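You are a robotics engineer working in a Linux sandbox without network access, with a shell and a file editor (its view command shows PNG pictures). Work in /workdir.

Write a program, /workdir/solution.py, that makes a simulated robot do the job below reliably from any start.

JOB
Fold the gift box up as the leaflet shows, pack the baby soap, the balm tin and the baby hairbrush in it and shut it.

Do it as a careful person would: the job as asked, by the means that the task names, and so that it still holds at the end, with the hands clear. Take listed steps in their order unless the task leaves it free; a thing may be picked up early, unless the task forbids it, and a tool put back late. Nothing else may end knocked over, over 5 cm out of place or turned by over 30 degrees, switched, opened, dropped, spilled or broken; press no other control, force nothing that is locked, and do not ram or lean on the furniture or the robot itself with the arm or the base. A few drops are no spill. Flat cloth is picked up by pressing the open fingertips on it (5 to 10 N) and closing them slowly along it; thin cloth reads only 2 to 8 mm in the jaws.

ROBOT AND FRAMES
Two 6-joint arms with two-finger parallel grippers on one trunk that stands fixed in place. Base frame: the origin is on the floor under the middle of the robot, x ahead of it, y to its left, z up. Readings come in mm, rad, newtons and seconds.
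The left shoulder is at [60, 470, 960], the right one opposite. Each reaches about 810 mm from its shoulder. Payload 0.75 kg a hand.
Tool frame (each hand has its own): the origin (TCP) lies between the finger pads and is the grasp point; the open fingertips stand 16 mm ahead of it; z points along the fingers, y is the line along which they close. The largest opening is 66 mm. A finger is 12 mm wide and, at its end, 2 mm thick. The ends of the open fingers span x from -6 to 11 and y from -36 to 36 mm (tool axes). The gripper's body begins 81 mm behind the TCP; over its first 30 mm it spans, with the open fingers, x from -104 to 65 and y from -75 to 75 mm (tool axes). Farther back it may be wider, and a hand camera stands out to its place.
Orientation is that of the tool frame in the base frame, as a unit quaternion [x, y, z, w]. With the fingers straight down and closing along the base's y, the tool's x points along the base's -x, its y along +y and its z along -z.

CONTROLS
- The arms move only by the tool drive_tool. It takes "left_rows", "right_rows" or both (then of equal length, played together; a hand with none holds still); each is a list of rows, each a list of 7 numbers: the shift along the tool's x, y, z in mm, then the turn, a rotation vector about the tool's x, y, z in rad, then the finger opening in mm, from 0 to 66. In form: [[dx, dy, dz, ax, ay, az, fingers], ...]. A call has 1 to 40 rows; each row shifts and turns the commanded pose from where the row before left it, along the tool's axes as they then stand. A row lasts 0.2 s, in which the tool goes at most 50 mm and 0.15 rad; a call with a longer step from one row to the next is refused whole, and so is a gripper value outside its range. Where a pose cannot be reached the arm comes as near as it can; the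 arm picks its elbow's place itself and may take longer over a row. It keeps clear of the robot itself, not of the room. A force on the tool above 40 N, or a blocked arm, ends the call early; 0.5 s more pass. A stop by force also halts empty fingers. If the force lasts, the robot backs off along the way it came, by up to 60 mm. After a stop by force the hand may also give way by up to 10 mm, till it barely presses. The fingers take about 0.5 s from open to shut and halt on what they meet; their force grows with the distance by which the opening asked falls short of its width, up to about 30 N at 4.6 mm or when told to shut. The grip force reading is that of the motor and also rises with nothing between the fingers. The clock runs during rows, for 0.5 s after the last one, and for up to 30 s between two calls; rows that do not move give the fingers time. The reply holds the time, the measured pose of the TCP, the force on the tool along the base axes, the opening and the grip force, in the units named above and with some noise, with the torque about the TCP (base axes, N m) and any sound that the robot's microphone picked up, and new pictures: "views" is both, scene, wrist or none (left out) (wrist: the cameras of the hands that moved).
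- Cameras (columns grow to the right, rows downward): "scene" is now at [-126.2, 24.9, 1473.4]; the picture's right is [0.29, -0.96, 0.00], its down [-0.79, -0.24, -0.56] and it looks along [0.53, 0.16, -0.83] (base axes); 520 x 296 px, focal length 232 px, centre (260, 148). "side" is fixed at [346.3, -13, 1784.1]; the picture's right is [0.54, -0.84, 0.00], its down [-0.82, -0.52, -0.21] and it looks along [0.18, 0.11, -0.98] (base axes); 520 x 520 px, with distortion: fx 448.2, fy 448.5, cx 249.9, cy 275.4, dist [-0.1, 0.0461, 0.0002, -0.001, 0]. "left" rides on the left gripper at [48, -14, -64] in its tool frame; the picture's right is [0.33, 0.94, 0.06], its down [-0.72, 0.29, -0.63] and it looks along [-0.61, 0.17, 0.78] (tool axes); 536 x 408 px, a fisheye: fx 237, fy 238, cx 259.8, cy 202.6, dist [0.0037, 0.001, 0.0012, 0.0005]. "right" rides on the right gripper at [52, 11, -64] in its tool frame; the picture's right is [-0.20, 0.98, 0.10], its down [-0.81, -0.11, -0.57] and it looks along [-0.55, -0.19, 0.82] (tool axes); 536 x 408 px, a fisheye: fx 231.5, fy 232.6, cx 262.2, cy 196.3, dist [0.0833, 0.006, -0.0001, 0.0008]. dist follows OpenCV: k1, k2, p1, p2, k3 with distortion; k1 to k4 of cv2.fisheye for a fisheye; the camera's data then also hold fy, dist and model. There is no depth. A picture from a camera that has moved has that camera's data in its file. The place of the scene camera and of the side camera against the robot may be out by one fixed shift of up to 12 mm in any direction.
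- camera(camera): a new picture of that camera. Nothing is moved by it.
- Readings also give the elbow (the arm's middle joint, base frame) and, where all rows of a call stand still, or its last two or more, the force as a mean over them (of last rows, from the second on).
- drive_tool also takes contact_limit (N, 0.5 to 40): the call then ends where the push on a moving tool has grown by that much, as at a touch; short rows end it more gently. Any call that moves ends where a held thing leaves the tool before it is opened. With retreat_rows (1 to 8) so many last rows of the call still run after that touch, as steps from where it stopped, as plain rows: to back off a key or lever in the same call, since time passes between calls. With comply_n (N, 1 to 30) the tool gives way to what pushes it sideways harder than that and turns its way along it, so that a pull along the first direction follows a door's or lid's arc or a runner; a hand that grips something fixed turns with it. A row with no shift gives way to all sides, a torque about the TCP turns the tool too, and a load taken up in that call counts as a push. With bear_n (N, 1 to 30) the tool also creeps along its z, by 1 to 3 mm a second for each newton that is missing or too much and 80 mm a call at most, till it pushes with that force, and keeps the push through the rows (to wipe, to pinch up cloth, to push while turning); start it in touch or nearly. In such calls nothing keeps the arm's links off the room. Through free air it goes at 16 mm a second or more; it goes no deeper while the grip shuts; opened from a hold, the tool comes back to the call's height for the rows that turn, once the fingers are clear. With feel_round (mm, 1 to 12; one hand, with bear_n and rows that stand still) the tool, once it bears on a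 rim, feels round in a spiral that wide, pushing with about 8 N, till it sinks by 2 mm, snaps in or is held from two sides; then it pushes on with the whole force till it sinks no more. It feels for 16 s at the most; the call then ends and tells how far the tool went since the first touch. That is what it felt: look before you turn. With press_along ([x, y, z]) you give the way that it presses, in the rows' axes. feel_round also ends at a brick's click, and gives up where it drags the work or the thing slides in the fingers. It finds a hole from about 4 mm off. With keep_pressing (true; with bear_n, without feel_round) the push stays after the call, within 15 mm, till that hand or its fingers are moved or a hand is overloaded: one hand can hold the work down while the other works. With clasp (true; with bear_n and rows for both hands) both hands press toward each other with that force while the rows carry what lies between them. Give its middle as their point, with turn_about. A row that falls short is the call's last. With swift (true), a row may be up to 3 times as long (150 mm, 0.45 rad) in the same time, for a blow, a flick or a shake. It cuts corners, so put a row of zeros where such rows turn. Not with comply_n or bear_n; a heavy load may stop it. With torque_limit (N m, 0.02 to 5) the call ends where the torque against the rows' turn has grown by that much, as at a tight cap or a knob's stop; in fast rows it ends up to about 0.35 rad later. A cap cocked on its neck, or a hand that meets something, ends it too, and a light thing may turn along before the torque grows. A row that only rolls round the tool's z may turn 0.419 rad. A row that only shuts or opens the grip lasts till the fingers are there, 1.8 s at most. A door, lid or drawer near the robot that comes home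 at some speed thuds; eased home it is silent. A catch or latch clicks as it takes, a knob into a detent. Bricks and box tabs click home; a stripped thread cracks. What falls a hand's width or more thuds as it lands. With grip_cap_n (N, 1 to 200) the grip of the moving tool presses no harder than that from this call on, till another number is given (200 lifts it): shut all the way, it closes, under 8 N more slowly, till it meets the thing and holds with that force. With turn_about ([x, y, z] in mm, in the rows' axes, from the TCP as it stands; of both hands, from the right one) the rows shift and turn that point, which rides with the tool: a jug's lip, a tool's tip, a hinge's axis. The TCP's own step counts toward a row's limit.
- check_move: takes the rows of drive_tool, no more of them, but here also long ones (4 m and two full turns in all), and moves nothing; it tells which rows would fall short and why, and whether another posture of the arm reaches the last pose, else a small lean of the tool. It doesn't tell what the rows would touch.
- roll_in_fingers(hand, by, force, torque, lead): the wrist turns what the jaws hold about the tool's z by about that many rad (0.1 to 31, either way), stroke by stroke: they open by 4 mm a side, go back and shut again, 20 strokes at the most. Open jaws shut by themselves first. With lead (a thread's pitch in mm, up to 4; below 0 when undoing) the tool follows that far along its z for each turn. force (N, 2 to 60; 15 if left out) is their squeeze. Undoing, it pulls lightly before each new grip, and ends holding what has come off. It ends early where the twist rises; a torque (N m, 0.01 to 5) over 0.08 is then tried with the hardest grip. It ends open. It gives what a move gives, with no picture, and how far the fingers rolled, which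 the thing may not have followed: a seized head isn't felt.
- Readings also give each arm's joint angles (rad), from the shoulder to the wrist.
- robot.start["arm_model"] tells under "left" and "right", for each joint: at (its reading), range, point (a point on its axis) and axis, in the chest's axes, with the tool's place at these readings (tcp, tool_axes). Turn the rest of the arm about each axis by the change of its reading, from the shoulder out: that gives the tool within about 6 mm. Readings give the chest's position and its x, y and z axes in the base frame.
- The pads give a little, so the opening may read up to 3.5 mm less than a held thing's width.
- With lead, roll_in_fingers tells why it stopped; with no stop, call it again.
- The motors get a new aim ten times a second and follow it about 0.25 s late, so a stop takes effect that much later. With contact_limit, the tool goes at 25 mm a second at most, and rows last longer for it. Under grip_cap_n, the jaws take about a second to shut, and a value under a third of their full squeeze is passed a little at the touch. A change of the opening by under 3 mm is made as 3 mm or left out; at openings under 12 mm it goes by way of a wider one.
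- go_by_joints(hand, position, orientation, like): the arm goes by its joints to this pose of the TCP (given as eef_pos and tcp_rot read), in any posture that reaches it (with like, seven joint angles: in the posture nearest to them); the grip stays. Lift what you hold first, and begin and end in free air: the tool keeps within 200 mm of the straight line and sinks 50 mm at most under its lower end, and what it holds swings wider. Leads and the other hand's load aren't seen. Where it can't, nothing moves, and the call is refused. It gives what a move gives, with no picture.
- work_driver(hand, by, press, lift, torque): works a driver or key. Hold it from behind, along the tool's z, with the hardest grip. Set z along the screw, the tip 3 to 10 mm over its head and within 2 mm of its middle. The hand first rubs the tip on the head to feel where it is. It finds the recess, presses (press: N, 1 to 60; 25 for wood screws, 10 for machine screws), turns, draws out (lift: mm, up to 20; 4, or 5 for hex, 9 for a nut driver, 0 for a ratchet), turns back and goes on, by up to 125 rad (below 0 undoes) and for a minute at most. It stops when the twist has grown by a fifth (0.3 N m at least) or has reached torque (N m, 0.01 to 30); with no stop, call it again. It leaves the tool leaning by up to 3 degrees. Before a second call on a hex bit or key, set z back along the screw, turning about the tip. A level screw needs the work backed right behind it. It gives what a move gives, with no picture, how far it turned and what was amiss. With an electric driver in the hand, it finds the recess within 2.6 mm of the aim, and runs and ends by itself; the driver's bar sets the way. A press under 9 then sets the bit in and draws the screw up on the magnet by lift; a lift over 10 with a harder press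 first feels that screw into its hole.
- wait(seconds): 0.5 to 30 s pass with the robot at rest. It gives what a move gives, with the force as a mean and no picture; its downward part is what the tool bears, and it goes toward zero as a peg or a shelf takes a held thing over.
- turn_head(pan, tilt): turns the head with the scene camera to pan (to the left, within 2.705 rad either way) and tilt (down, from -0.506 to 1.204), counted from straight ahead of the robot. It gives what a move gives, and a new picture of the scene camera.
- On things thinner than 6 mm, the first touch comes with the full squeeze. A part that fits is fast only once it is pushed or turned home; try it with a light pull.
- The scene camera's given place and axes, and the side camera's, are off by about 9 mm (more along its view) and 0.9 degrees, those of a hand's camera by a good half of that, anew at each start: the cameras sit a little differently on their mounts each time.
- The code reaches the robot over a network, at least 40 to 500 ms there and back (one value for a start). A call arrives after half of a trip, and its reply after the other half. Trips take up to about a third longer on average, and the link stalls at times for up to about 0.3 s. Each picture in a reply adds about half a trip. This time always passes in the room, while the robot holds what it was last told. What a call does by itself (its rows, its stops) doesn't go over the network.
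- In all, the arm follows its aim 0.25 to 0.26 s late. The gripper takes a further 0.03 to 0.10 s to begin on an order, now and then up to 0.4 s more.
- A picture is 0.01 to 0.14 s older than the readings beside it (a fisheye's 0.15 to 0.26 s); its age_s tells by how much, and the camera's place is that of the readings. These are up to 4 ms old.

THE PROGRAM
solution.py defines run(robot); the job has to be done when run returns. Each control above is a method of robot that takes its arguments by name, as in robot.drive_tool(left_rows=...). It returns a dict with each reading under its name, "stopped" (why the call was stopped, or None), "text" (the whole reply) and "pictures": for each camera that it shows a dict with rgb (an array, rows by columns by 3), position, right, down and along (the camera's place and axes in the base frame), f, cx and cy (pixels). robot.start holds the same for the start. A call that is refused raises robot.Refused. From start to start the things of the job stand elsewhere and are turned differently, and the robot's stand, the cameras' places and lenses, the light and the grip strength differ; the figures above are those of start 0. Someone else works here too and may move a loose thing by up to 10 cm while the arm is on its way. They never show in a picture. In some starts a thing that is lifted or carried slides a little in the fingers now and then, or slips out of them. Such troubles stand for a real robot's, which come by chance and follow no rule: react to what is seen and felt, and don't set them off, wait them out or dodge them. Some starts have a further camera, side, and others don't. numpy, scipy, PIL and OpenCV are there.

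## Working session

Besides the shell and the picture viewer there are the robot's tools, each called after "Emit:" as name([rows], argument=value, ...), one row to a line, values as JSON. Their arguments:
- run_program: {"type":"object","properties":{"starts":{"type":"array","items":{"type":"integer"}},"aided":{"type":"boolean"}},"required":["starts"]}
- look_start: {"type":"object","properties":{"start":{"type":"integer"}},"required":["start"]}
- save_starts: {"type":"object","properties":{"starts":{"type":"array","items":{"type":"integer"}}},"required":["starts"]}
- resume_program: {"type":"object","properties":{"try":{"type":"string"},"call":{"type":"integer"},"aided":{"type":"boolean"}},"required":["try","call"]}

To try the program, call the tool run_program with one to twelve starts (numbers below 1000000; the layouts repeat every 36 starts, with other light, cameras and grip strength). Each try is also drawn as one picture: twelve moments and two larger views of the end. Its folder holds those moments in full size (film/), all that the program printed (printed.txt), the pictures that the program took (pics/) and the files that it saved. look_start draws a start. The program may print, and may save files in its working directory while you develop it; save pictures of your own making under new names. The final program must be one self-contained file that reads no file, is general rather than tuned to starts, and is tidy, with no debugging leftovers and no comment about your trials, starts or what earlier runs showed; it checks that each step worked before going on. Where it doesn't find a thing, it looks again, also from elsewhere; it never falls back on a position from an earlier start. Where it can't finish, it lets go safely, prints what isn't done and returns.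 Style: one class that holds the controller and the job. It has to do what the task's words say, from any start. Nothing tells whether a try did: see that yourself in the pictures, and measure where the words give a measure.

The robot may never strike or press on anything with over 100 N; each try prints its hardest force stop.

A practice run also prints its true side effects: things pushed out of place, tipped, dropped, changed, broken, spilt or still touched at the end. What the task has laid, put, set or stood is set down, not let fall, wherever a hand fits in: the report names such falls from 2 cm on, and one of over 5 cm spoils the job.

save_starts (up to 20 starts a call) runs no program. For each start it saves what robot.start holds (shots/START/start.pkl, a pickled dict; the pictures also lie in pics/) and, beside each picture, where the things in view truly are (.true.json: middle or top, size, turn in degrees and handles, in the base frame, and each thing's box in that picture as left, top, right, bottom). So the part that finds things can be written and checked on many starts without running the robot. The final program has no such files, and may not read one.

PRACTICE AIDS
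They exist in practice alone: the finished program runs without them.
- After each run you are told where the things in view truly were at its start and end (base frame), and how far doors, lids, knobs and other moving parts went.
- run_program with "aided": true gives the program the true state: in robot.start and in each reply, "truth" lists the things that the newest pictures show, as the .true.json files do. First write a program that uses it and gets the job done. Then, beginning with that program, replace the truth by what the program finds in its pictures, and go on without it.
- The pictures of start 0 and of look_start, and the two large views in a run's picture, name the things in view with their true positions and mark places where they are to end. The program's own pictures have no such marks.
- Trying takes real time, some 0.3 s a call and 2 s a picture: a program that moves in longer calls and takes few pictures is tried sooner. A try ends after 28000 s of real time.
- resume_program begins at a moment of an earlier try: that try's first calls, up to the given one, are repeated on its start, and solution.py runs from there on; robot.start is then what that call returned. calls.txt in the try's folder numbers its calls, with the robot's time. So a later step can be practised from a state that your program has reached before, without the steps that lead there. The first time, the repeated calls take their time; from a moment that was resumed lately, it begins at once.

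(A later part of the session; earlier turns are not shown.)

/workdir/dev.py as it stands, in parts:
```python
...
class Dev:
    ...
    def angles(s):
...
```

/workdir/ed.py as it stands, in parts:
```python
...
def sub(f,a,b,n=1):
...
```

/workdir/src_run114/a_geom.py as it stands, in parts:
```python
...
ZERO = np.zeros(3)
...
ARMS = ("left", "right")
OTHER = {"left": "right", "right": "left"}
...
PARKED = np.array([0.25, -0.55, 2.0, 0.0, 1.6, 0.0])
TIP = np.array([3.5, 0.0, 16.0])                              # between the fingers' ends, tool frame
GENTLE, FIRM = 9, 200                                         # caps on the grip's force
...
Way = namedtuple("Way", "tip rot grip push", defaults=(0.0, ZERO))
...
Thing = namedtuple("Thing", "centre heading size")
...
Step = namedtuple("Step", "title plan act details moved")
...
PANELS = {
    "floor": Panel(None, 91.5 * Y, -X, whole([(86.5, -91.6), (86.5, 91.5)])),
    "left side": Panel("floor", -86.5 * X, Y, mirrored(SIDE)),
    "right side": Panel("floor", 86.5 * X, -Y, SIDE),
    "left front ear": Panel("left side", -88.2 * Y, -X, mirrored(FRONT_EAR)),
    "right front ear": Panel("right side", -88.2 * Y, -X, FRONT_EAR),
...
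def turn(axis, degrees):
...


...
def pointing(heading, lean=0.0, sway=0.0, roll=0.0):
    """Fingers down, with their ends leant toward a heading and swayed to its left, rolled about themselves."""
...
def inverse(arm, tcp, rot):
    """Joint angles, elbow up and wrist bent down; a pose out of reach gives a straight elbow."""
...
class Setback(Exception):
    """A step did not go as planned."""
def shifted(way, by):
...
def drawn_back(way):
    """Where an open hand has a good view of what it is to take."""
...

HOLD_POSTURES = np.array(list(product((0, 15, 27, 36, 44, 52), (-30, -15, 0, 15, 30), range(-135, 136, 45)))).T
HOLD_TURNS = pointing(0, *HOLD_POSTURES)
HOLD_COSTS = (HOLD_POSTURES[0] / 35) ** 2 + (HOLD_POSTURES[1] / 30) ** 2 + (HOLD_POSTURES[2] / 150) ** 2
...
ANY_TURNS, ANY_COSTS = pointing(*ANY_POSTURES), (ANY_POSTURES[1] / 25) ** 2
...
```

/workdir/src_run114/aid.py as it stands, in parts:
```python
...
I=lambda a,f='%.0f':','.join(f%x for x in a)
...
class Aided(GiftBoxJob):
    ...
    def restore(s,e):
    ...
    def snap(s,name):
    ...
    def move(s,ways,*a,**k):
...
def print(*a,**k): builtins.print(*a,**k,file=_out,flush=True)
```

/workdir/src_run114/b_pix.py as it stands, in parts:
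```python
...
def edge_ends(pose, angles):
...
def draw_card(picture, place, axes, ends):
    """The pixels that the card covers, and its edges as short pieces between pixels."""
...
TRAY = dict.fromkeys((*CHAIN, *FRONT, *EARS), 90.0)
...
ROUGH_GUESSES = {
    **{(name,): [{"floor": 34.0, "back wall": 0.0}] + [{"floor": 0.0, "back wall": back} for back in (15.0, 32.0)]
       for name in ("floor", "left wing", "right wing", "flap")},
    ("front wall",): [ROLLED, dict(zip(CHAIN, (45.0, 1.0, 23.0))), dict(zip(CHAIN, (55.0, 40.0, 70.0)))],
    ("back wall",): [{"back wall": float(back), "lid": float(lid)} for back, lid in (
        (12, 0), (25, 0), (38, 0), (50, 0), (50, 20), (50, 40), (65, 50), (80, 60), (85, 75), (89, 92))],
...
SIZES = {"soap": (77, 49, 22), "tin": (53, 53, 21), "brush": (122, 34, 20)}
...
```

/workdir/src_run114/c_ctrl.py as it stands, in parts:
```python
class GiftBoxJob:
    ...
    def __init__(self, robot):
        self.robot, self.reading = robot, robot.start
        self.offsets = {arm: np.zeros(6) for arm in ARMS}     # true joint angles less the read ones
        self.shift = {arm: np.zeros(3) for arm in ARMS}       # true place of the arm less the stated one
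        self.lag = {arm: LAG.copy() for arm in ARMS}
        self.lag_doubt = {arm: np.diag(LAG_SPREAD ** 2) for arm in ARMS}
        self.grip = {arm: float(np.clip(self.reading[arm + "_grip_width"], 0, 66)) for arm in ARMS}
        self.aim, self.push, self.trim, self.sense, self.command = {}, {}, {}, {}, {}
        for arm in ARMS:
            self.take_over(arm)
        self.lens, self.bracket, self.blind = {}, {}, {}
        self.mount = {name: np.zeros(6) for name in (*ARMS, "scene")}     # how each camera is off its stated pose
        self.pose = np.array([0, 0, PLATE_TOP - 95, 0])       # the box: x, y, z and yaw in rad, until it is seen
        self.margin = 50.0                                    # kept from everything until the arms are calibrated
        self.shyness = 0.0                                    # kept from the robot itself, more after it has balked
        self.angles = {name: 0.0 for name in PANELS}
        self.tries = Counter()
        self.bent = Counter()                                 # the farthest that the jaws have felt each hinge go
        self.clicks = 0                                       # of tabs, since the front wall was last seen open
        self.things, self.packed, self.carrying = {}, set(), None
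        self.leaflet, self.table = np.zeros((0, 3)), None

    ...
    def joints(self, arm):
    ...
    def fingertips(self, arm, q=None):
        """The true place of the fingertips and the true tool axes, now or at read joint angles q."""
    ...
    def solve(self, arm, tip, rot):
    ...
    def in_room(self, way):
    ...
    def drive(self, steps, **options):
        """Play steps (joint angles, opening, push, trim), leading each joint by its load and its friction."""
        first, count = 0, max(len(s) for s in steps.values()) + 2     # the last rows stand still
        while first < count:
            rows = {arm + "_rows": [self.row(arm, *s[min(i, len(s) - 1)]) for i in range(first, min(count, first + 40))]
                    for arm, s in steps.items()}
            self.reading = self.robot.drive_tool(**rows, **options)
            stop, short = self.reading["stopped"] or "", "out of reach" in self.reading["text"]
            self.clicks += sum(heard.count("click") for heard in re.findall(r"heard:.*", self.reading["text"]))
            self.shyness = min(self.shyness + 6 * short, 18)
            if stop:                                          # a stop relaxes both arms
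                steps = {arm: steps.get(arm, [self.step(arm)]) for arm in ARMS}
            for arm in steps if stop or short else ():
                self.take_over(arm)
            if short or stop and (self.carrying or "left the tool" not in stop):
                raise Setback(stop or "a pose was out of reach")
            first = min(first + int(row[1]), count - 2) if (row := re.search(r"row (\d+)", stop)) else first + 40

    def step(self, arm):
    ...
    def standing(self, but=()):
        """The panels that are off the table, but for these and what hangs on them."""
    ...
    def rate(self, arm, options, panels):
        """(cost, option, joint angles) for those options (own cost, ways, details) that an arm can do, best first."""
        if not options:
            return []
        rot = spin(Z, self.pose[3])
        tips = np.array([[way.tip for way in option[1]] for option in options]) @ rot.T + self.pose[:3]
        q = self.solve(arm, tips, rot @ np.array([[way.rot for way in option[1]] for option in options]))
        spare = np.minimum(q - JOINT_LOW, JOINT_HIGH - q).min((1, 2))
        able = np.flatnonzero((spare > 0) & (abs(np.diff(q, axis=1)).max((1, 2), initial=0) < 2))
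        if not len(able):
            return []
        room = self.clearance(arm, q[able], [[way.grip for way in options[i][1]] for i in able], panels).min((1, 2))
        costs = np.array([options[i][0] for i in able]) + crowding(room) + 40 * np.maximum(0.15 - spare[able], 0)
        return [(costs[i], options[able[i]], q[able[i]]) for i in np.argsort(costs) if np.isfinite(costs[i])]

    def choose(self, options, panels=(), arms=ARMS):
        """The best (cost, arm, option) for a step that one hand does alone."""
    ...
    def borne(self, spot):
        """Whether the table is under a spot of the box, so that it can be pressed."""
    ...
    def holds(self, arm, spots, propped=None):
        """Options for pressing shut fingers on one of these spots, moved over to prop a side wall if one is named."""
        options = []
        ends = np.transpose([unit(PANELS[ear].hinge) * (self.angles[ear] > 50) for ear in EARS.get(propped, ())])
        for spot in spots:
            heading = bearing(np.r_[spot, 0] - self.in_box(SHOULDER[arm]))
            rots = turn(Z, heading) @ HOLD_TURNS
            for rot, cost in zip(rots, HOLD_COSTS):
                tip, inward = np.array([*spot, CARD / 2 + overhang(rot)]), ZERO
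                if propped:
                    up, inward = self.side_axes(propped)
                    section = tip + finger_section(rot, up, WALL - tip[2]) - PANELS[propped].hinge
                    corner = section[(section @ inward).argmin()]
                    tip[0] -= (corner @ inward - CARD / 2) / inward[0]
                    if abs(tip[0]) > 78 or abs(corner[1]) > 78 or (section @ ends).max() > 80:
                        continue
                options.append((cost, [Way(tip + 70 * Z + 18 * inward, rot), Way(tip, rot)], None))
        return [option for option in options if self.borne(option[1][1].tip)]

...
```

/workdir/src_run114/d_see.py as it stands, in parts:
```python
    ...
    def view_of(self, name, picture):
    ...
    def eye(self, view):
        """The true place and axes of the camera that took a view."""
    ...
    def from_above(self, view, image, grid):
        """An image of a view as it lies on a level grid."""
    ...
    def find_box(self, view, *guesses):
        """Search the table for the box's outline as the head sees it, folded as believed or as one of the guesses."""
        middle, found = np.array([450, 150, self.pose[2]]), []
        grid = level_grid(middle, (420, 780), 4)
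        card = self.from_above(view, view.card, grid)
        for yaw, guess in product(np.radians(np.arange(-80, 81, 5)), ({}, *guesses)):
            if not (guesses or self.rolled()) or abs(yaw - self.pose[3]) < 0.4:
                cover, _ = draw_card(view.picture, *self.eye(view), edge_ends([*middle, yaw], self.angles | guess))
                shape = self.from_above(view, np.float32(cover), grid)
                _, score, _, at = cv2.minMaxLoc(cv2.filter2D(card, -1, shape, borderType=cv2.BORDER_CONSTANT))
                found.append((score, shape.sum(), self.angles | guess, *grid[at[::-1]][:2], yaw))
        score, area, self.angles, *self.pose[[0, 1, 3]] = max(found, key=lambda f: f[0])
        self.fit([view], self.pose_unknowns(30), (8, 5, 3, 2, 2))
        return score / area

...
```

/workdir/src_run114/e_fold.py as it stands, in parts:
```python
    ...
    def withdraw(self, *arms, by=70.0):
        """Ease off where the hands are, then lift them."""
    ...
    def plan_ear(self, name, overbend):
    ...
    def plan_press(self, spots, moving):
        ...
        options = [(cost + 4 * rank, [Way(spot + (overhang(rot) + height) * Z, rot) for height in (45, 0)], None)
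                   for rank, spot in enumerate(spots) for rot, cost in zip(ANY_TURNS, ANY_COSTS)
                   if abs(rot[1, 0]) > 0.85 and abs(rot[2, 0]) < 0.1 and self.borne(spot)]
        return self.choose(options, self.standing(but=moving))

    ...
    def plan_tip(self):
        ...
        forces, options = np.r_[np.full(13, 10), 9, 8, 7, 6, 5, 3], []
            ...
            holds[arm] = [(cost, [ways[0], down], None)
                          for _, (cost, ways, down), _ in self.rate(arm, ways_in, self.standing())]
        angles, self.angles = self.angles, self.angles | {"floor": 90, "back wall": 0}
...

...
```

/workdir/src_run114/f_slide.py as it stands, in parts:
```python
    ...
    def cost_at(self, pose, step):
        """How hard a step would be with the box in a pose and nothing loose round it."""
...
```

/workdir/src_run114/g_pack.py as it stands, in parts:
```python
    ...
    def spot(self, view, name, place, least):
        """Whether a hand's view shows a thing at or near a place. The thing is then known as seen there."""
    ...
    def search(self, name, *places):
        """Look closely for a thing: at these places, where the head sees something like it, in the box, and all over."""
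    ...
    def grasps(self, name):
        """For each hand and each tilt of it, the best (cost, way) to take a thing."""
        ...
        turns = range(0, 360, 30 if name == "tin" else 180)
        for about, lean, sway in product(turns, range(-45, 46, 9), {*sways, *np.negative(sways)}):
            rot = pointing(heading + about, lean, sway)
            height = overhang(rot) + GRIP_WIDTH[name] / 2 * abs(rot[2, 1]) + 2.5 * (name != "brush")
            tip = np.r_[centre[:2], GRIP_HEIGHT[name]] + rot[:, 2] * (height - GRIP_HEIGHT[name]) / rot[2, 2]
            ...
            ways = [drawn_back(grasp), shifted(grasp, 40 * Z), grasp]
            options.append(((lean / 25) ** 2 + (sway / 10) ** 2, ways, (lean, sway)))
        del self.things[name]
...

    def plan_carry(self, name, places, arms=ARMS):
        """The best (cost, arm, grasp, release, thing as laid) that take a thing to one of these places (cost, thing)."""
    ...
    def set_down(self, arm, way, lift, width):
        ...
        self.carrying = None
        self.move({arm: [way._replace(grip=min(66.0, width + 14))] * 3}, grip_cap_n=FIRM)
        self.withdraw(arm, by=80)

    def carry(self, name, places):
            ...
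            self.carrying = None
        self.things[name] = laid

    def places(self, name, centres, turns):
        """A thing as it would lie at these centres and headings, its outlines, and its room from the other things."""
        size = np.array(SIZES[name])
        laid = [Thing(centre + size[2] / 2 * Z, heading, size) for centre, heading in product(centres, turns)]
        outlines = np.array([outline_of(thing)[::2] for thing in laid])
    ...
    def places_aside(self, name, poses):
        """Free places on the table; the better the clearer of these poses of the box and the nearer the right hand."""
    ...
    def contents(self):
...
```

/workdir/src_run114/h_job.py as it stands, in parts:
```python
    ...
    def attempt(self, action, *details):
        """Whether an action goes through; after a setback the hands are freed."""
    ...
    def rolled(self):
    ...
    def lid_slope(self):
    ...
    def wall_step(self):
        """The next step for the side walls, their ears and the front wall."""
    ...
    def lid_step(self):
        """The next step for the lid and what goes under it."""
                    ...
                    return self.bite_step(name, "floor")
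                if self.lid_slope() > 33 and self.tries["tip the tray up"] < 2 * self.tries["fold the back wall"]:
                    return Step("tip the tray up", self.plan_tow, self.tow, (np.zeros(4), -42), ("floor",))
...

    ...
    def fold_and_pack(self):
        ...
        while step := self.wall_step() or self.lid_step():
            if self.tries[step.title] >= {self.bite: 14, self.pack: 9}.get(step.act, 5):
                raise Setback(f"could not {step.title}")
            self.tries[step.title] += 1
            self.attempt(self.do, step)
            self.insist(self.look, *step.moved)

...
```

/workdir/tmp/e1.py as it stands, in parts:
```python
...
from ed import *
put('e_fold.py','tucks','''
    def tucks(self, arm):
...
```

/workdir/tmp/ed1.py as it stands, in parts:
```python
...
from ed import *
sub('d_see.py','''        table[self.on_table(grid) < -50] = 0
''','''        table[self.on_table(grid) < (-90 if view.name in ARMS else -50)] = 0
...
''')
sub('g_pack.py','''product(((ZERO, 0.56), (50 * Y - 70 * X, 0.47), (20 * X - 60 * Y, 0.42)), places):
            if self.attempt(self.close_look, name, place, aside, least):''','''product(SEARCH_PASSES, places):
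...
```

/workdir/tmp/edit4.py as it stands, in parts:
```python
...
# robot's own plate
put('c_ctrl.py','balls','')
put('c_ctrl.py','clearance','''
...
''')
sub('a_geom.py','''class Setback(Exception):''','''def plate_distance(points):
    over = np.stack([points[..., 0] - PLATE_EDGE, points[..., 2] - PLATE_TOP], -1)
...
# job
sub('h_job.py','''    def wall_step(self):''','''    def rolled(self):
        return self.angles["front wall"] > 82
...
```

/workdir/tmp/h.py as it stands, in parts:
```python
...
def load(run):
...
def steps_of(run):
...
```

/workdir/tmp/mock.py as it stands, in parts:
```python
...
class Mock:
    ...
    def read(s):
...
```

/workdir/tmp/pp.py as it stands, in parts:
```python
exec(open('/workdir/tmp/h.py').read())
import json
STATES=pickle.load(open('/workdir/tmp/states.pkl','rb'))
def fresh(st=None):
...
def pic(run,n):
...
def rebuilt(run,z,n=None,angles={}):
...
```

```bash
cd /workdir && export OMP_NUM_THREADS=1 && cat > tmp/e5.py <<'E'
import sys;sys.path.insert(0,'/workdir')
from ed import *
sub('a_geom.py','''HOLD_POSTURES = np.array(''','''CHISEL = 0.6                                                  # jaws that close more squarely to the card dig into it
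HOLD_POSTURES = np.array(''')
sub('c_ctrl.py','''            for rot, cost in zip(rots, HOLD_COSTS):
                tip, inward''','''            blunt = abs(rots[:, 2, 1]) < CHISEL
            for rot, cost in zip(rots[blunt], HOLD_COSTS[blunt]):
                tip, inward''')
sub('c_ctrl.py','''                        continue
                options.append((cost, [Way(tip + 70''','''                        continue
                    cost += 1.5 * max(0, 58 - abs(tip[0]))    # a flank that slopes over the wall bears on its edge
                options.append((cost, [Way(tip + 70''')
sub('c_ctrl.py','''        self.angles = {name: 0.0 for name in PANELS}
''','''        self.snags = {arm: [] for arm in ARMS}                # postures in which the present step was stopped
        self.angles = {name: 0.0 for name in PANELS}
''')
sub('c_ctrl.py','''            if stop:                                          # a stop relaxes both arms
''','''            for arm in steps if short or stop and "left the tool" not in stop else ():
                self.snags[arm].append(self.joints(arm))
            if stop:                                          # a stop relaxes both arms
''')
sub('c_ctrl.py','''40 * np.maximum(0.15 - spare[able], 0)
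''','''40 * np.maximum(0.15 - spare[able], 0)
        for count, snag in enumerate(self.snags[arm], 1):
            costs += 3 * count * np.exp(-((q[able] - snag) ** 2).sum(-1).min(1) / 0.25 ** 2)
''')
sub('h_job.py','''.get(step.act, 5):
                raise Setback(f"could not {step.title}")
            self.tries[step.title] += 1
            self.attempt(self.do, step)
''','''.get(step.act, 6):
                raise Setback(f"could not {step.title}")
            self.tries[step.title] += 1
            if self.attempt(self.do, step):
                self.snags = {arm: [] for arm in ARMS}
''')
sub('h_job.py','self.lid_slope() > 33','self.lid_slope() > 28')
sub('e_fold.py','self.rate(arm, ways_in, self.standing())]','self.rate(arm, ways_in, self.standing(but=["back wall"]))]')
sub('e_fold.py','abs(rot[2, 0]) < 0.1 and self.borne(spot)]','abs(rot[2, 0]) < 0.1 and abs(rot[2, 1]) < CHISEL and self.borne(spot)]')
E
python tmp/e5.py && sh mk2.sh x.py && cat > tmp/d6.py <<'E'
exec(open('/workdir/tmp/pp.py').read())
import time
old={}
for run,i,mark,title,st in STATES:
    if mark=='look' and (title in('back wall','press the tabs home','press the lid down') or title.startswith('true')):
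        if run not in old: old[run]=steps_of(run)
        j=fresh(st);step=j.wall_step() or j.lid_step()
        if not step: continue
        was=next(s[2] for s in old[run] if s[0]>i);c=j.cost_at(j.pose,step)
        if c>was+2.5: print(run,i,step.title,I(j.pose*[1,1,1,57.3]),was,'%.0f'%c)
j=rebuilt('114_start288',741,'908',TRAY)
for x in (480,499):
    j.pose[0]=x;j.things={}
    for s in (Step('',j.plan_tip,None,(),()),Step('',j.plan_home,None,(0,-86,31),())): print(x,j.cost_at(j.pose,s))
j=rebuilt('114_start290',750,'654',{'left side':90.4,'right side':78,'left front ear':91.5,'right front ear':93,'right back ear':91,'left back ear':-35})
j.pose=np.array([392,-83,750,np.radians(15)])
for k in range(4):
    c,arm,o,h=j.plan_ear('left back ear',169);w=j.in_room(h[1]);q=j.solve(OTHER[arm],w.tip,w.rot);print(c,arm,h[1].tip,q);j.snags[OTHER[arm]].append(q)
E
time python tmp/d6.py
```

```text
108_start224 707 fold the left back ear 420,25,739,5 3 13
108_start251 768 fold the left back ear 422,35,746,1 5 12
108_start251 1204 fold the back wall 419,85,746,-5 6 inf
480 3.071714107878103
480 0.0
499 5.922705598043605
499 0.0
24.250935549905588 left [-56.31 -25.     3.25] [0.75 0.54 1.92 0.6  0.51 1.75]
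26.421560400133444 left [-62.35 -25.     3.15] [ 0.76  0.53  1.92  0.59  0.51 -0.59]
27.250935549905588 left [-56.31 -25.     3.25] [0.75 0.54 1.92 0.6  0.51 1.75]
32.421560400133444 left [-62.35 -25.     3.15] [ 0.76  0.53  1.92  0.59  0.51 -0.59]
real	0m7.798s
user	0m7.704s
sys	0m0.092s
```

```bash
cd /workdir && export OMP_NUM_THREADS=1 && cat > tmp/d7.py <<'E'
exec(open('/workdir/tmp/pp.py').read())
j=rebuilt('114_start288',741,'908',TRAY)
for n in '957 977 989 1003 1013 1024 1036'.split():
    s=j.find_box(j.view_of('scene',pic('114_start288',n+'_scene')),*ROUGH_GUESSES['floor',]);print(n,'%.2f'%s,I(j.pose*[1,1,1,57.3]),j.angles['floor'],j.angles['back wall'])
del STATES
for run in ('113_start253','113_start265','113_start285','113_start279'):
    L,j=load(run);o=[];t=time.process_time()
    for i,e in enumerate(L):
        if 'views' in e and i>(650 if '279' not in run else 300):
            j.restore(dict(state=e['before']));n,p,q=e['views'][0];o.append(j.find_box(j.view_of(n,p),*ROUGH_GUESSES.get(e['moved'][:1],())))
    print(run,I(o,'%.2f'),(time.process_time()-t)/len(o));del L
E
time python tmp/d7.py
```

```text
957 0.90 367,419,741,-17 0.0 32.0
977 0.46 303,2,741,2 34.0 0.0
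989 0.54 325,15,741,17 34.0 0.0
1003 0.83 523,59,741,17 34.0 0.0
1013 0.72 512,84,741,12 0.0 32.0
1024 0.68 561,65,741,25 0.0 32.0
1036 0.65 519,-33,741,-1 0.0 32.0
113_start253 0.80,0.79,0.79,0.82,0.82,0.82,0.84,0.85,0.85,0.84,0.81,0.79,0.79,0.79,0.81,0.84,0.84,0.84,0.83,0.69,0.60,0.50,0.44,0.62 0.3990189972083334
113_start265 0.82,0.83,0.85,0.85,0.87,0.88,0.84,0.80,0.82,0.81,0.83,0.85,0.87,0.84,0.85,0.82,0.72,0.65,0.52,0.48,0.70 0.3899329851904762
113_start285 0.78,0.78,0.71,0.81,0.80,0.80,0.80,0.78,0.80,0.82,0.84,0.80,0.85,0.84,0.87,0.88,0.87,0.85,0.80,0.85,0.83,0.83,0.79,0.86,0.86,0.86,0.84,0.70,0.66,0.57,0.51,0.69 0.3899775911875
113_start279 0.82,0.79,0.78,0.77,0.76,0.72,0.86,0.87,0.86,0.85 0.3617407952999997
real	0m38.480s
user	0m38.113s
sys	0m0.368s
```

```bash
cd /workdir && export OMP_NUM_THREADS=1 && cat > tmp/e6.py <<'E'
import sys;sys.path.insert(0,'/workdir')
from ed import *
sub('d_see.py','''            if not (guesses or self.rolled()) or abs(yaw - self.pose[3]) < 0.4:
                cover, _ = draw_card(view.picture, *self.eye(view), edge_ends([*middle, yaw], self.angles | guess))
                shape = self.from_above(view, np.float32(cover), grid)
                _, score, _, at = cv2.minMaxLoc(cv2.filter2D(card, -1, shape, borderType=cv2.BORDER_CONSTANT))
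                found.append((score, shape.sum(), self.angles | guess, *grid[at[::-1]][:2], yaw))
''','''            cover, _ = draw_card(view.picture, *self.eye(view), edge_ends([*middle, yaw], self.angles | guess))
            shape = self.from_above(view, np.float32(cover), grid)
            _, score, _, at = cv2.minMaxLoc(cv2.filter2D(card, -1, shape, borderType=cv2.BORDER_CONSTANT))
            trust = 0.8 if (guesses or self.rolled()) and abs(yaw - self.pose[3]) > 0.4 else 1.0
            found.append((trust * score, shape.sum(), self.angles | guess, *grid[at[::-1]][:2], yaw))
''')
E
python tmp/e6.py && sh mk2.sh x.py && cat > tmp/d7.py <<'E'
exec(open('/workdir/tmp/pp.py').read())
j=rebuilt('114_start288',741,'908',TRAY)
for n in '977 989 1003 1013 1024 1036'.split():
    s=j.find_box(j.view_of('scene',pic('114_start288',n+'_scene')),*ROUGH_GUESSES['floor',]);print(n,'%.2f'%s,I(j.pose*[1,1,1,57.3]),j.angles['floor'],j.angles['back wall'])
del STATES
import os
for d in sorted(glob.glob('runs/113_*')+glob.glob('runs/108_*')):
    run=os.path.basename(d);L,j=load(run);o=[];t=time.process_time()
    for i,e in [(i,e) for i,e in enumerate(L) if 'views' in e][-6:]:
        j.restore(dict(state=e['before']));n,p,q=e['views'][0];j.find_box(j.view_of(n,p),*ROUGH_GUESSES.get(e['moved'][:1],()));o.append(57.3*(j.pose[3]-e['state']['pose'][3]))
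    print(run,I(o),'%.1f'%((time.process_time()-t)/len(o)),end=' | ');del L
E
time python tmp/d7.py
```

```text
977 0.56 420,55,741,57 0.0 32.0
989 0.70 420,55,741,57 0.0 32.0
1003 0.70 575,71,741,38 0.0 15.0
1013 0.72 513,84,741,12 0.0 32.0
1024 0.68 561,65,741,25 0.0 32.0
1036 0.65 519,-33,741,-1 0.0 32.0
108_start222 0,-7,-0,-0,-0,0 1.3 | 108_start224 -0,-7,-0,-0,-0,-0 1.3 | 108_start231 0,-0,-0,-0,-0,0 1.0 | 108_start241 0,-1,-0,-0,-0,0 1.3 | 108_start242 0,-7,0,-0,-0,0 1.3 | 108_start244 0,0,-0,-0,-0,0 1.3 | 108_start245 -0,-1,0,-0,-0,0 1.3 | 108_start246 0,-1,-0,-0,-0,0 1.4 | 108_start247 -0,-7,0,-0,-0,-0 1.4 | 108_start248 -0,-7,-0,-1,-1,0 1.4 | 108_start250 -0,-0,-0,0,-0,0 1.5 | 108_start251 5,5,4,4,5,5 1.6 | 113_start253 0,-7,-0,-0,-1,0 1.4 | 113_start255 -7,0,-0,-0,-0,1 1.2 | 113_start259 0,-6,-0,0,0,1 1.3 | 113_start261 0,-7,0,0,0,0 1.3 | 113_start262 1,-8,-0,-0,-0,1 1.4 | 113_start263 1,-1,-0,-0,-0,0 1.4 | 113_start265 0,-8,-0,-0,-0,0 1.5 | 113_start266 1,-0,-0,-1,-0,0 1.4 | 113_start268 0,-7,0,-0,-0,0 1.5 | 113_start272 -0,-1,-0,-0,-0,0 1.5 | 113_start279 -0,-0,-1,-1,-3,-6 0.4 | 113_start285 0,-1,-0,-0,-0,0 1.4 | 
real	3m27.143s
user	3m24.967s
sys	0m1.648s
```

```bash
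cd /workdir && export OMP_NUM_THREADS=1 && cat > tmp/d8.py <<'E'
exec(open('/workdir/tmp/h.py').read())
import os
for d in sorted(glob.glob('runs/113_*')):
    run=os.path.basename(d);L,j=load(run);o=[]
    for m in re.finditer(r'(\d+) laid brush',open(d+'/out.txt').read()):
        i=int(m[1]);j.restore(L[i]);W=[]
        arm=max(ARMS,key=lambda a:abs(j.aim[a]-PARKED).max())
        rot=j.fingertips(arm)[1];along=turn(Z,j.things['brush'].heading)@X
        o.append(f"{I([L[k]['r'][arm+'_grip_width'] for k in (i-2,i-1)])} z.al={rot[:,2]@along:.2f} sw={rot[2,1]:.2f}")
    print(run,' | '.join(o));del L
E
python tmp/d8.py; sed -n 199,262p src/b_pix.py | grep -n "def draw_thing" -A28
```

```text
113_start253 16,28 z.al=0.32 sw=0.01 | 16,29 z.al=0.16 sw=0.18
113_start255 16,28 z.al=-0.16 sw=-0.17
113_start259 16,28 z.al=-0.00 sw=-0.01 | 16,29 z.al=-0.30 sw=0.17
113_start261 15,28 z.al=0.02 sw=-0.19 | 16,29 z.al=0.30 sw=0.16
113_start262 15,28 z.al=0.15 sw=-0.43 | 15,29 z.al=-0.15 sw=-0.17
113_start263 16,30 z.al=0.45 sw=-0.16 | 16,29 z.al=0.00 sw=0.01 | 15,29 z.al=0.30 sw=0.18
113_start265 16,27 z.al=0.01 sw=0.03 | 16,29 z.al=0.44 sw=-0.16
113_start266 15,28 z.al=0.17 sw=0.04 | 16,29 z.al=0.15 sw=0.16
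113_start268 15,29 z.al=-0.45 sw=0.15
113_start272 15,29 z.al=0.44 sw=0.28 | 15,29 z.al=0.31 sw=0.17
113_start279 
113_start285 16,28 z.al=-0.15 sw=0.02 | 16,29 z.al=0.16 sw=0.17
27:def draw_thing(name, heading, slant, cell):
28-    """The tints of a thing as seen along a slant on a level grid at the height of its top, and where they count."""
29-    grid = level_grid(SIZES[name][2] * Z, [SIZES[name][0] / 2 + 32] * 2, cell / 2)
30-    image = np.zeros((*grid.shape[:2], 4), np.float32)
31-    for power, x, y, z, length, width, *tint in LOOKS[name]:
32-        local = (grid + slant * (SIZES[name][2] - z)) @ turn(Z, heading) - [x, y, 0]
33-        image[abs(local[..., 0] / length) ** power + abs(local[..., 1] / width) ** power < 1] = tint
34-    return cv2.GaussianBlur(image, (0, 0), 2)[::2, ::2], np.float32(image[::2, ::2].any(2))
35-
36-
37-def edge_field(image, faint):
38-    """For each pixel a vector at twice the angle of its edge, of unit length where that is neither faint nor tangled."""
39-    down, right = np.gradient(image, axis=(0, 1))
40-    parts = np.stack([right ** 2 - down ** 2, 2 * right * down, right ** 2 + down ** 2], 2).sum(3)
41-    parts = cv2.GaussianBlur(parts, (0, 0), 0.7)
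42-    return parts[..., :2] / (parts[..., 2:] + faint ** 2)
43-
44-
45-def correlate(image, drawn):
46-    return sum(cv2.filter2D(image[..., k], -1, drawn[..., k], borderType=cv2.BORDER_CONSTANT) for k in range(image.shape[2]))
47-
48-
49-def outline_match(field, body):
50-    """For every place in an edge field, how well it follows a body's outline. Parallel lines count for nothing."""
51-    outline = edge_field(body, 1)
52-    weight = np.linalg.norm(outline, axis=2, keepdims=True)
53-    balanced = outline - weight * outline.sum((0, 1)) / weight.sum()
54-    return correlate(field, balanced) / (unit(outline) * balanced).sum()
55-
```

```bash
cd /workdir && export OMP_NUM_THREADS=1 && cat > tmp/d9.py <<'E'
exec(open('/workdir/tmp/pp.py').read())
j=rebuilt('114_start301',736);j.pose=np.array([423,-11,736,-.14]);j.angles.update(TRAY)
size=np.array(SIZES['soap']);j.things={'soap':Thing(np.array([675,-39,746.]),75,size)}
try:
    c,arm,g,r,laid=j.plan_carry('soap',j.places_aside('soap',[j.pose]));print(c,arm,g.rot[2],laid.centre)
except Setback as e: print(e)
j.leaflet=np.zeros((0,3))
for name in SIZES:
    o=[]
    for d in range(700,801,15):
        n=0
        for h in range(0,180,15):
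            j.things={name:Thing(np.array([60+d*.82,-470+d*.574,746.]),h,np.array(SIZES[name]))};n+=bool(j.grasps(name)['right'])
        o.append(n)
    print(name,o)
E
python tmp/d9.py; cat > tmp/e7.py <<'E'
import sys;sys.path.insert(0,'/workdir')
from ed import *
sub('g_pack.py','''        for about, lean, sway in product(turns, range(-45, 46, 9), {*sways, *np.negative(sways)}):
            rot = pointing(heading + about, lean, sway)
''','''        skews = (0,) if name == "tin" else (0, -17, 17)
        for about, skew, lean, sway in product(turns, skews, range(-54, 55, 9), {*sways, *np.negative(sways)}):
            rot, last_resort = pointing(heading + about + skew, lean, sway), skew != 0 or abs(lean) > 45
''')
sub('g_pack.py','''((lean / 25) ** 2 + (sway / 10) ** 2, ways''','''((lean / 25) ** 2 + (sway / 10) ** 2 + 100 * last_resort, ways''')
sub('g_pack.py','''        self.move({arm: [way._replace(grip=min(66.0, width + 14))] * 3}, grip_cap_n=FIRM)
        self.withdraw(arm, by=80)
''','''        opening = [shifted(way, up * Z)._replace(grip=min(66.0, width + 14 + 0.9 * up)) for up in (0, 0, *range(0, 31, 5))]
        self.move({arm: opening}, grip_cap_n=FIRM)
        self.withdraw(arm, by=50)
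''')
sub('g_pack.py','''        self.things[name] = laid
''','''        self.things[name] = laid
        if name not in self.contents():
            self.move({arm: [drawn_back(release)]})
            if not self.spot(self.snap(arm), name, laid.centre, 0.52):
                raise Setback(f"the {name} is not seen where it was laid")
''')
E
python tmp/e7.py && sh mk2.sh x.py && python tmp/d9.py
```

```text
the soap is out of reach
soap [6, 5, 0, 0, 0, 0, 0]
tin [12, 12, 0, 0, 0, 0, 0]
brush [12, 10, 1, 0, 0, 0, 0]
the soap is out of reach
soap [9, 8, 0, 0, 0, 0, 0]
tin [12, 12, 0, 0, 0, 0, 0]
brush [12, 12, 2, 0, 0, 0, 0]
```

```bash
cd /workdir && export OMP_NUM_THREADS=1 && cat > tmp/d10.py <<'E'
exec(open('/workdir/tmp/h.py').read())
for d in (720,735,750,765,780):
  for lean in (45,54,63,70):
    rot=pointing(35,lean);tip=np.array([60+d*.82,-470+d*.574,741.]);o=[]
    for by in (ZERO,40*Z,70*Z,25*Z-42*rot[:,2],45*Z-20*rot[:,2]):
        q=inverse('right',tip+by-rot@TIP,rot);o.append('%.2f/%.2f'%(q[2],q[4]*np.cos(q[3])))
    print(d,lean,'q1 %.2f'%inverse('right',tip-rot@TIP,rot)[1],*o)
L,j=load('113_start279');print([ (a['range']) for a in L[0]['r']['arm_model']['right']['joints']] if 'joints' in L[0]['r']['arm_model']['right'] else L[0]['r']['arm_model']['right'].keys())
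E
python tmp/d10.py; grep -h "moved to" runs/1[01]*/out.txt | wc -l;  grep -B1 -A0 -h " see " runs/113_start262/out.txt | head -20
```

```text
720 45 q1 1.16 0.85/0.35 0.88/0.40 0.88/0.45 1.13/0.30 1.01/0.37
720 54 q1 1.13 1.02/0.05 1.06/0.10 1.07/0.15 1.30/-0.01 1.19/0.07
720 63 q1 1.14 1.12/-0.21 1.17/-0.17 1.19/-0.12 1.41/-0.29 1.30/-0.21
720 70 q1 1.17 1.15/-0.40 1.21/-0.36 1.25/-0.32 1.45/-0.50 1.35/-0.41
735 45 q1 1.25 0.67/0.44 0.71/0.49 0.71/0.53 1.01/0.36 0.87/0.44
735 54 q1 1.19 0.89/0.12 0.93/0.17 0.95/0.21 1.20/0.04 1.08/0.12
735 63 q1 1.19 1.00/-0.15 1.06/-0.11 1.08/-0.06 1.32/-0.24 1.20/-0.16
735 70 q1 1.22 1.04/-0.34 1.11/-0.30 1.14/-0.26 1.37/-0.45 1.25/-0.36
750 45 q1 1.40 0.35/0.60 0.45/0.62 0.46/0.66 0.88/0.42 0.70/0.52
750 54 q1 1.27 0.72/0.21 0.78/0.25 0.80/0.29 1.09/0.10 0.95/0.19
750 63 q1 1.25 0.86/-0.07 0.93/-0.04 0.96/-0.00 1.22/-0.19 1.09/-0.10
750 70 q1 1.27 0.91/-0.27 0.99/-0.24 1.03/-0.20 1.27/-0.39 1.15/-0.30
765 45 q1 1.48 0.20/0.68 0.20/0.75 0.20/0.80 0.71/0.51 0.44/0.66
765 54 q1 1.39 0.48/0.34 0.57/0.36 0.60/0.39 0.97/0.16 0.81/0.26
765 63 q1 1.33 0.70/0.02 0.78/0.04 0.81/0.08 1.12/-0.13 0.97/-0.03
765 70 q1 1.34 0.76/-0.18 0.85/-0.16 0.90/-0.13 1.18/-0.34 1.04/-0.24
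780 45 q1 1.48 0.20/0.68 0.20/0.75 0.20/0.79 0.45/0.64 0.20/0.78
780 54 q1 1.52 0.20/0.48 0.20/0.55 0.20/0.60 0.83/0.24 0.61/0.36
780 63 q1 1.46 0.43/0.16 0.57/0.15 0.62/0.17 1.00/-0.07 0.83/0.04
780 70 q1 1.44 0.55/-0.07 0.68/-0.07 0.74/-0.05 1.07/-0.28 0.91/-0.17
dict_keys(['at', 'range', 'point', 'axis', 'slides', 'tcp', 'tool_axes'])
1
34 cal 451,162,733,-33 err 0,0,0 -0.3,-0.2,0.3,0.7,-0.2,-1.0 -6,1,-0 0.1,0.1,-0.0,-0.3,0.6,-0.3 -4,-0,1 cpu 3
41 see soap 392,-198,312 0.87 
47 see tin 300,-98,-2 0.82 
53 see brush 629,-115,312 0.72 
56 see soap 390,-198,312 0.77 
Setback: the soap is not in the hand
74 see soap 325,-182,310 0.86 
77 see soap 325,-180,310 0.74 
88 laid soap 410,-370,270
94 see brush 628,-110,310 0.70 
97 see brush 628,-110,312 0.74 
110 laid brush 490,-390,90
116 see tin 302,-99,-4 0.84 
--
1020 set the tray down 2 right: 1029 look floor=-0 bw=32
1033 see brush 488,-392,96 0.68 
--
1049 pack the brush 1 right: 1058 look
1061 see brush 440,-72,180 0.80 
1064 see soap 407,-380,268 0.69 
```

```bash
cd /workdir && export OMP_NUM_THREADS=1 && python -c "
exec(open('/workdir/tmp/h.py').read())
L,j=load('113_start279');print(L[0]['r']['arm_model']['right']['range'])"; cat > tmp/d11.py <<'E'
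import re,glob,numpy as np
for f in sorted(glob.glob('runs/1[01]*/out.txt')):
    last={}
    for m in re.finditer(r'(\d+) (see|laid|head sees) (soap|tin|brush) (?:moved to )?(-?\d+),(-?\d+)',open(f).read()):
        p=np.array([int(m[4]),int(m[5])]);D=lambda p:min(np.hypot(p[0]-60,p[1]-s) for s in(470,-470))
        if m[2]!='laid' and m[3] in last and np.linalg.norm(p-last[m[3]])>35: print(f[5:17],m[1],m[3],last[m[3]],p,'%.0f->%.0f'%(D(last[m[3]]),D(p)))
        last[m[3]]=p
E
python tmp/d11.py | tail -40
```

```text
[[-3.05433, 3.05433], [-1.81514, 1.22173], [0.0, 0.0], [0.03491, 3.10669], [-3.05433, 3.05433], [-1.8326, 2.19911], [-3.05433, 3.05433]]
102_start149 1099 tin [ 550 -390] [ 578 -355] 496->531
102_start149 1147 soap [ 454 -109] [ 467 -146] 534->520
102_start149 1147 tin [406 -46] [416 -81] 547->527
102_start149 1147 brush [501 -37] [511 -71] 618->602
102_start159 112 brush [639 102] [558 100] 686->620
102_start164 1064 soap [ 490 -330] [ 546 -351] 452->500
102_start172 1099 soap [ 390 -312] [ 454 -267] 366->443
102_start175 1066 soap [ 390 -310] [ 461 -312] 367->431
103_start182 1620 soap [405 -88] [ 365 -101] 515->479
103_start182 1620 tin [480 -65] [ 455 -110] 583->534
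103_start182 1620 brush [ 456 -164] [ 396 -191] 500->437
103_start188 1223 soap [373  33] [368 -15] 538->549
103_start188 1223 tin [417  94] [434  19] 518->586
103_start188 1223 brush [352 124] [389  76] 453->513
103_start195 117 brush [ 350 -130] [ 427 -128] 447->502
103_start195 1253 brush [406  87] [405 123] 516->489
103_start195 1282 brush [405 123] [313 155] 489->404
103_start196 74 soap [ 466 -100] [406 -68] 549->530
103_start213 1266 soap [ 466 -332] [ 418 -220] 429->437
107_start220 1415 tin [ 472 -353] [ 485 -206] 428->500
107_start228 93 brush [ 403 -140] [428 -93] 476->527
107_start228 137 soap [306 -82] [ 400 -151] 459->466
108_start231 1169 soap [367  61] [364 106] 511->474
108_start231 1169 brush [416  -6] [425  34] 585->569
108_start241 1151 soap [ 564 -289] [ 565 -234] 536->557
108_start242 251 tin [ 261 -187] [ 256 -274] 347->277
113_start259 1179 brush [ 410 -370] [ 360 -374] 364->315
113_start262 74 soap [ 390 -198] [ 325 -182] 428->391
113_start263 78 tin [284 -54] [ 240 -136] 472->379
113_start268 1123 brush [ 616 -256] [ 626 -199] 596->628
113_start285 251 tin [272 -74] [242  16] 449->489
```

```bash
cd /workdir && export OMP_NUM_THREADS=1 && ls shots | tr '\n' ' '; cat > tmp/d12.py <<'E'
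import re,glob,numpy as np,collections
G=collections.defaultdict(list);D=lambda p:min(np.hypot(p[0]-60,p[1]-s) for s in(470,-470))
for f in sorted(glob.glob('runs/1[01]*/out.txt')+glob.glob('runs/09[89]*/out.txt')):
    t=open(f).read();n=int(re.search(r'start(\d+)',f)[1])
    for name in('soap','tin','brush'):
        m=re.search(r'(\d+) see '+name+r' (-?\d+),(-?\d+),(-?\d+)',t)
        if m and int(m[1])<90 and D([int(m[2]),int(m[3])])>630: G[n%36,name].append(f"{m[2]},{m[3]},{int(m[4])%180}({D([int(m[2]),int(m[3])]):.0f})")
for k in sorted(G): print(k,*G[k][:4])
E
python tmp/d12.py; sed -i 's/range(700,801,15)/range(620,731,15)/' tmp/d9.py; python tmp/d9.py
```

```text
0 1 10 1000 1001 1002 11 12 13 14 15 16 17 18 19 2 20 21 22 23 24 25 26 27 28 29 3 30 31 32 33 34 35 36 37 38 39 4 5 50001 50002 6 7 72 8 9 (5, 'brush') 602,46,84(688) 604,44,84(691) 603,48,82(688)
(6, 'brush') 617,-53,126(696) 619,-52,126(698)
(10, 'brush') 634,-117,126(674) 629,-115,132(671)
(11, 'brush') 579,84,2(647) 586,84,2(652) 572,84,2(641)
(13, 'soap') 585,-32,44(684) 590,-36,42(685) 592,-34,44(688)
(15, 'brush') 627,104,168(675) 621,106,168(669) 628,106,168(675)
(18, 'brush') 514,31,22(632)
(21, 'brush') 572,40,18(669)
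(23, 'tin') 516,-14,0(645)
(24, 'brush') 537,-12,154(661)
(27, 'brush') 630,83,80(689) 632,80,80(692)
(28, 'brush') 537,-58,118(630)
(30, 'soap') 522,26,66(641)
(34, 'brush') 666,-116,166(702) 665,-114,166(702)
(35, 'brush') 636,-150,84(659)
the soap is out of reach
soap [12, 12, 12, 12, 10, 9, 8, 5]
tin [12, 12, 12, 12, 12, 12, 12, 12]
brush [12, 12, 12, 12, 12, 12, 12, 9]
```

```bash
cd /workdir && export OMP_NUM_THREADS=1 && sed -i 's/100 \* last_resort/200 * last_resort/' src/g_pack.py && sh mk2.sh x.py && cat > tmp/d6.py <<'E'
exec(open('/workdir/tmp/pp.py').read())
old={};n=0
for run,i,mark,title,st in STATES:
    if mark=='look' and ('ear' in title or 'upright' in title or 'raise' in title or 'roll' in title) and run[:3]!='107':
        if run not in old: old[run]=steps_of(run)
        j=fresh(st);step=j.wall_step() or j.lid_step()
        end,_,was,_=next(s for s in old[run] if s[0]>i)
        if not step or any(s[0]==run and i<s[1]<end for s in STATES): continue
        c=j.cost_at(j.pose,step);n+=1
        if c>was+3: print(run,i,step.title,I(j.pose*[1,1,1,57.3]),was,'%.0f'%c)
print(n)
E
time python tmp/d6.py; sed -n 1,30p tmp/m1.py | head -20
```

```text
108_start222 518 fold the right front ear 432,-93,745,-6 18 inf
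113_start279 474 fold the right front ear 310,-319,736,67 2 inf
208
exec(open('/workdir/tmp/mock.py').read())
for st in map(int,sys.argv[1:]):
    m=Mock(st);j=Dry(m);j.work();print(m.n,m.t,time.process_time())
real	0m53.612s
user	0m52.945s
sys	0m0.243s
```

```bash
cd /workdir && export OMP_NUM_THREADS=1 && cat > tmp/e8.py <<'E'
import sys;sys.path.insert(0,'/workdir')
from ed import *
sub('a_geom.py','''CHISEL = 0.6                                                  # jaws that close more squarely to the card dig into it
''','''def digging(rot):
    """The cost of pressing down with fingertips that meet the card like a chisel, and may stick in it."""
    return 12 * (abs(rot[..., 2, 1]) > 0.6)


''')
sub('c_ctrl.py','''            blunt = abs(rots[:, 2, 1]) < CHISEL
            for rot, cost in zip(rots[blunt], HOLD_COSTS[blunt]):
''','''            for rot, cost in zip(rots, HOLD_COSTS + digging(rots)):
''')
sub('e_fold.py',' and abs(rot[2, 1]) < CHISEL and self.borne(spot)]',' and self.borne(spot)]')
sub('e_fold.py','for rank, spot in enumerate(spots) for rot, cost in zip(ANY_TURNS, ANY_COSTS)','for rank, spot in enumerate(spots) for rot, cost in zip(ANY_TURNS, ANY_COSTS + digging(ANY_TURNS))')
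E
python tmp/e8.py && sh mk2.sh x.py && python tmp/d6.py; sh mkf.sh tmp/final.py; python tmp/lint.py
```

```text
108_start222 518 fold the right front ear 432,-93,745,-6 18 30
113_start279 474 fold the right front ear 310,-319,736,67 2 inf
208
unused ['run', '__init__']
```

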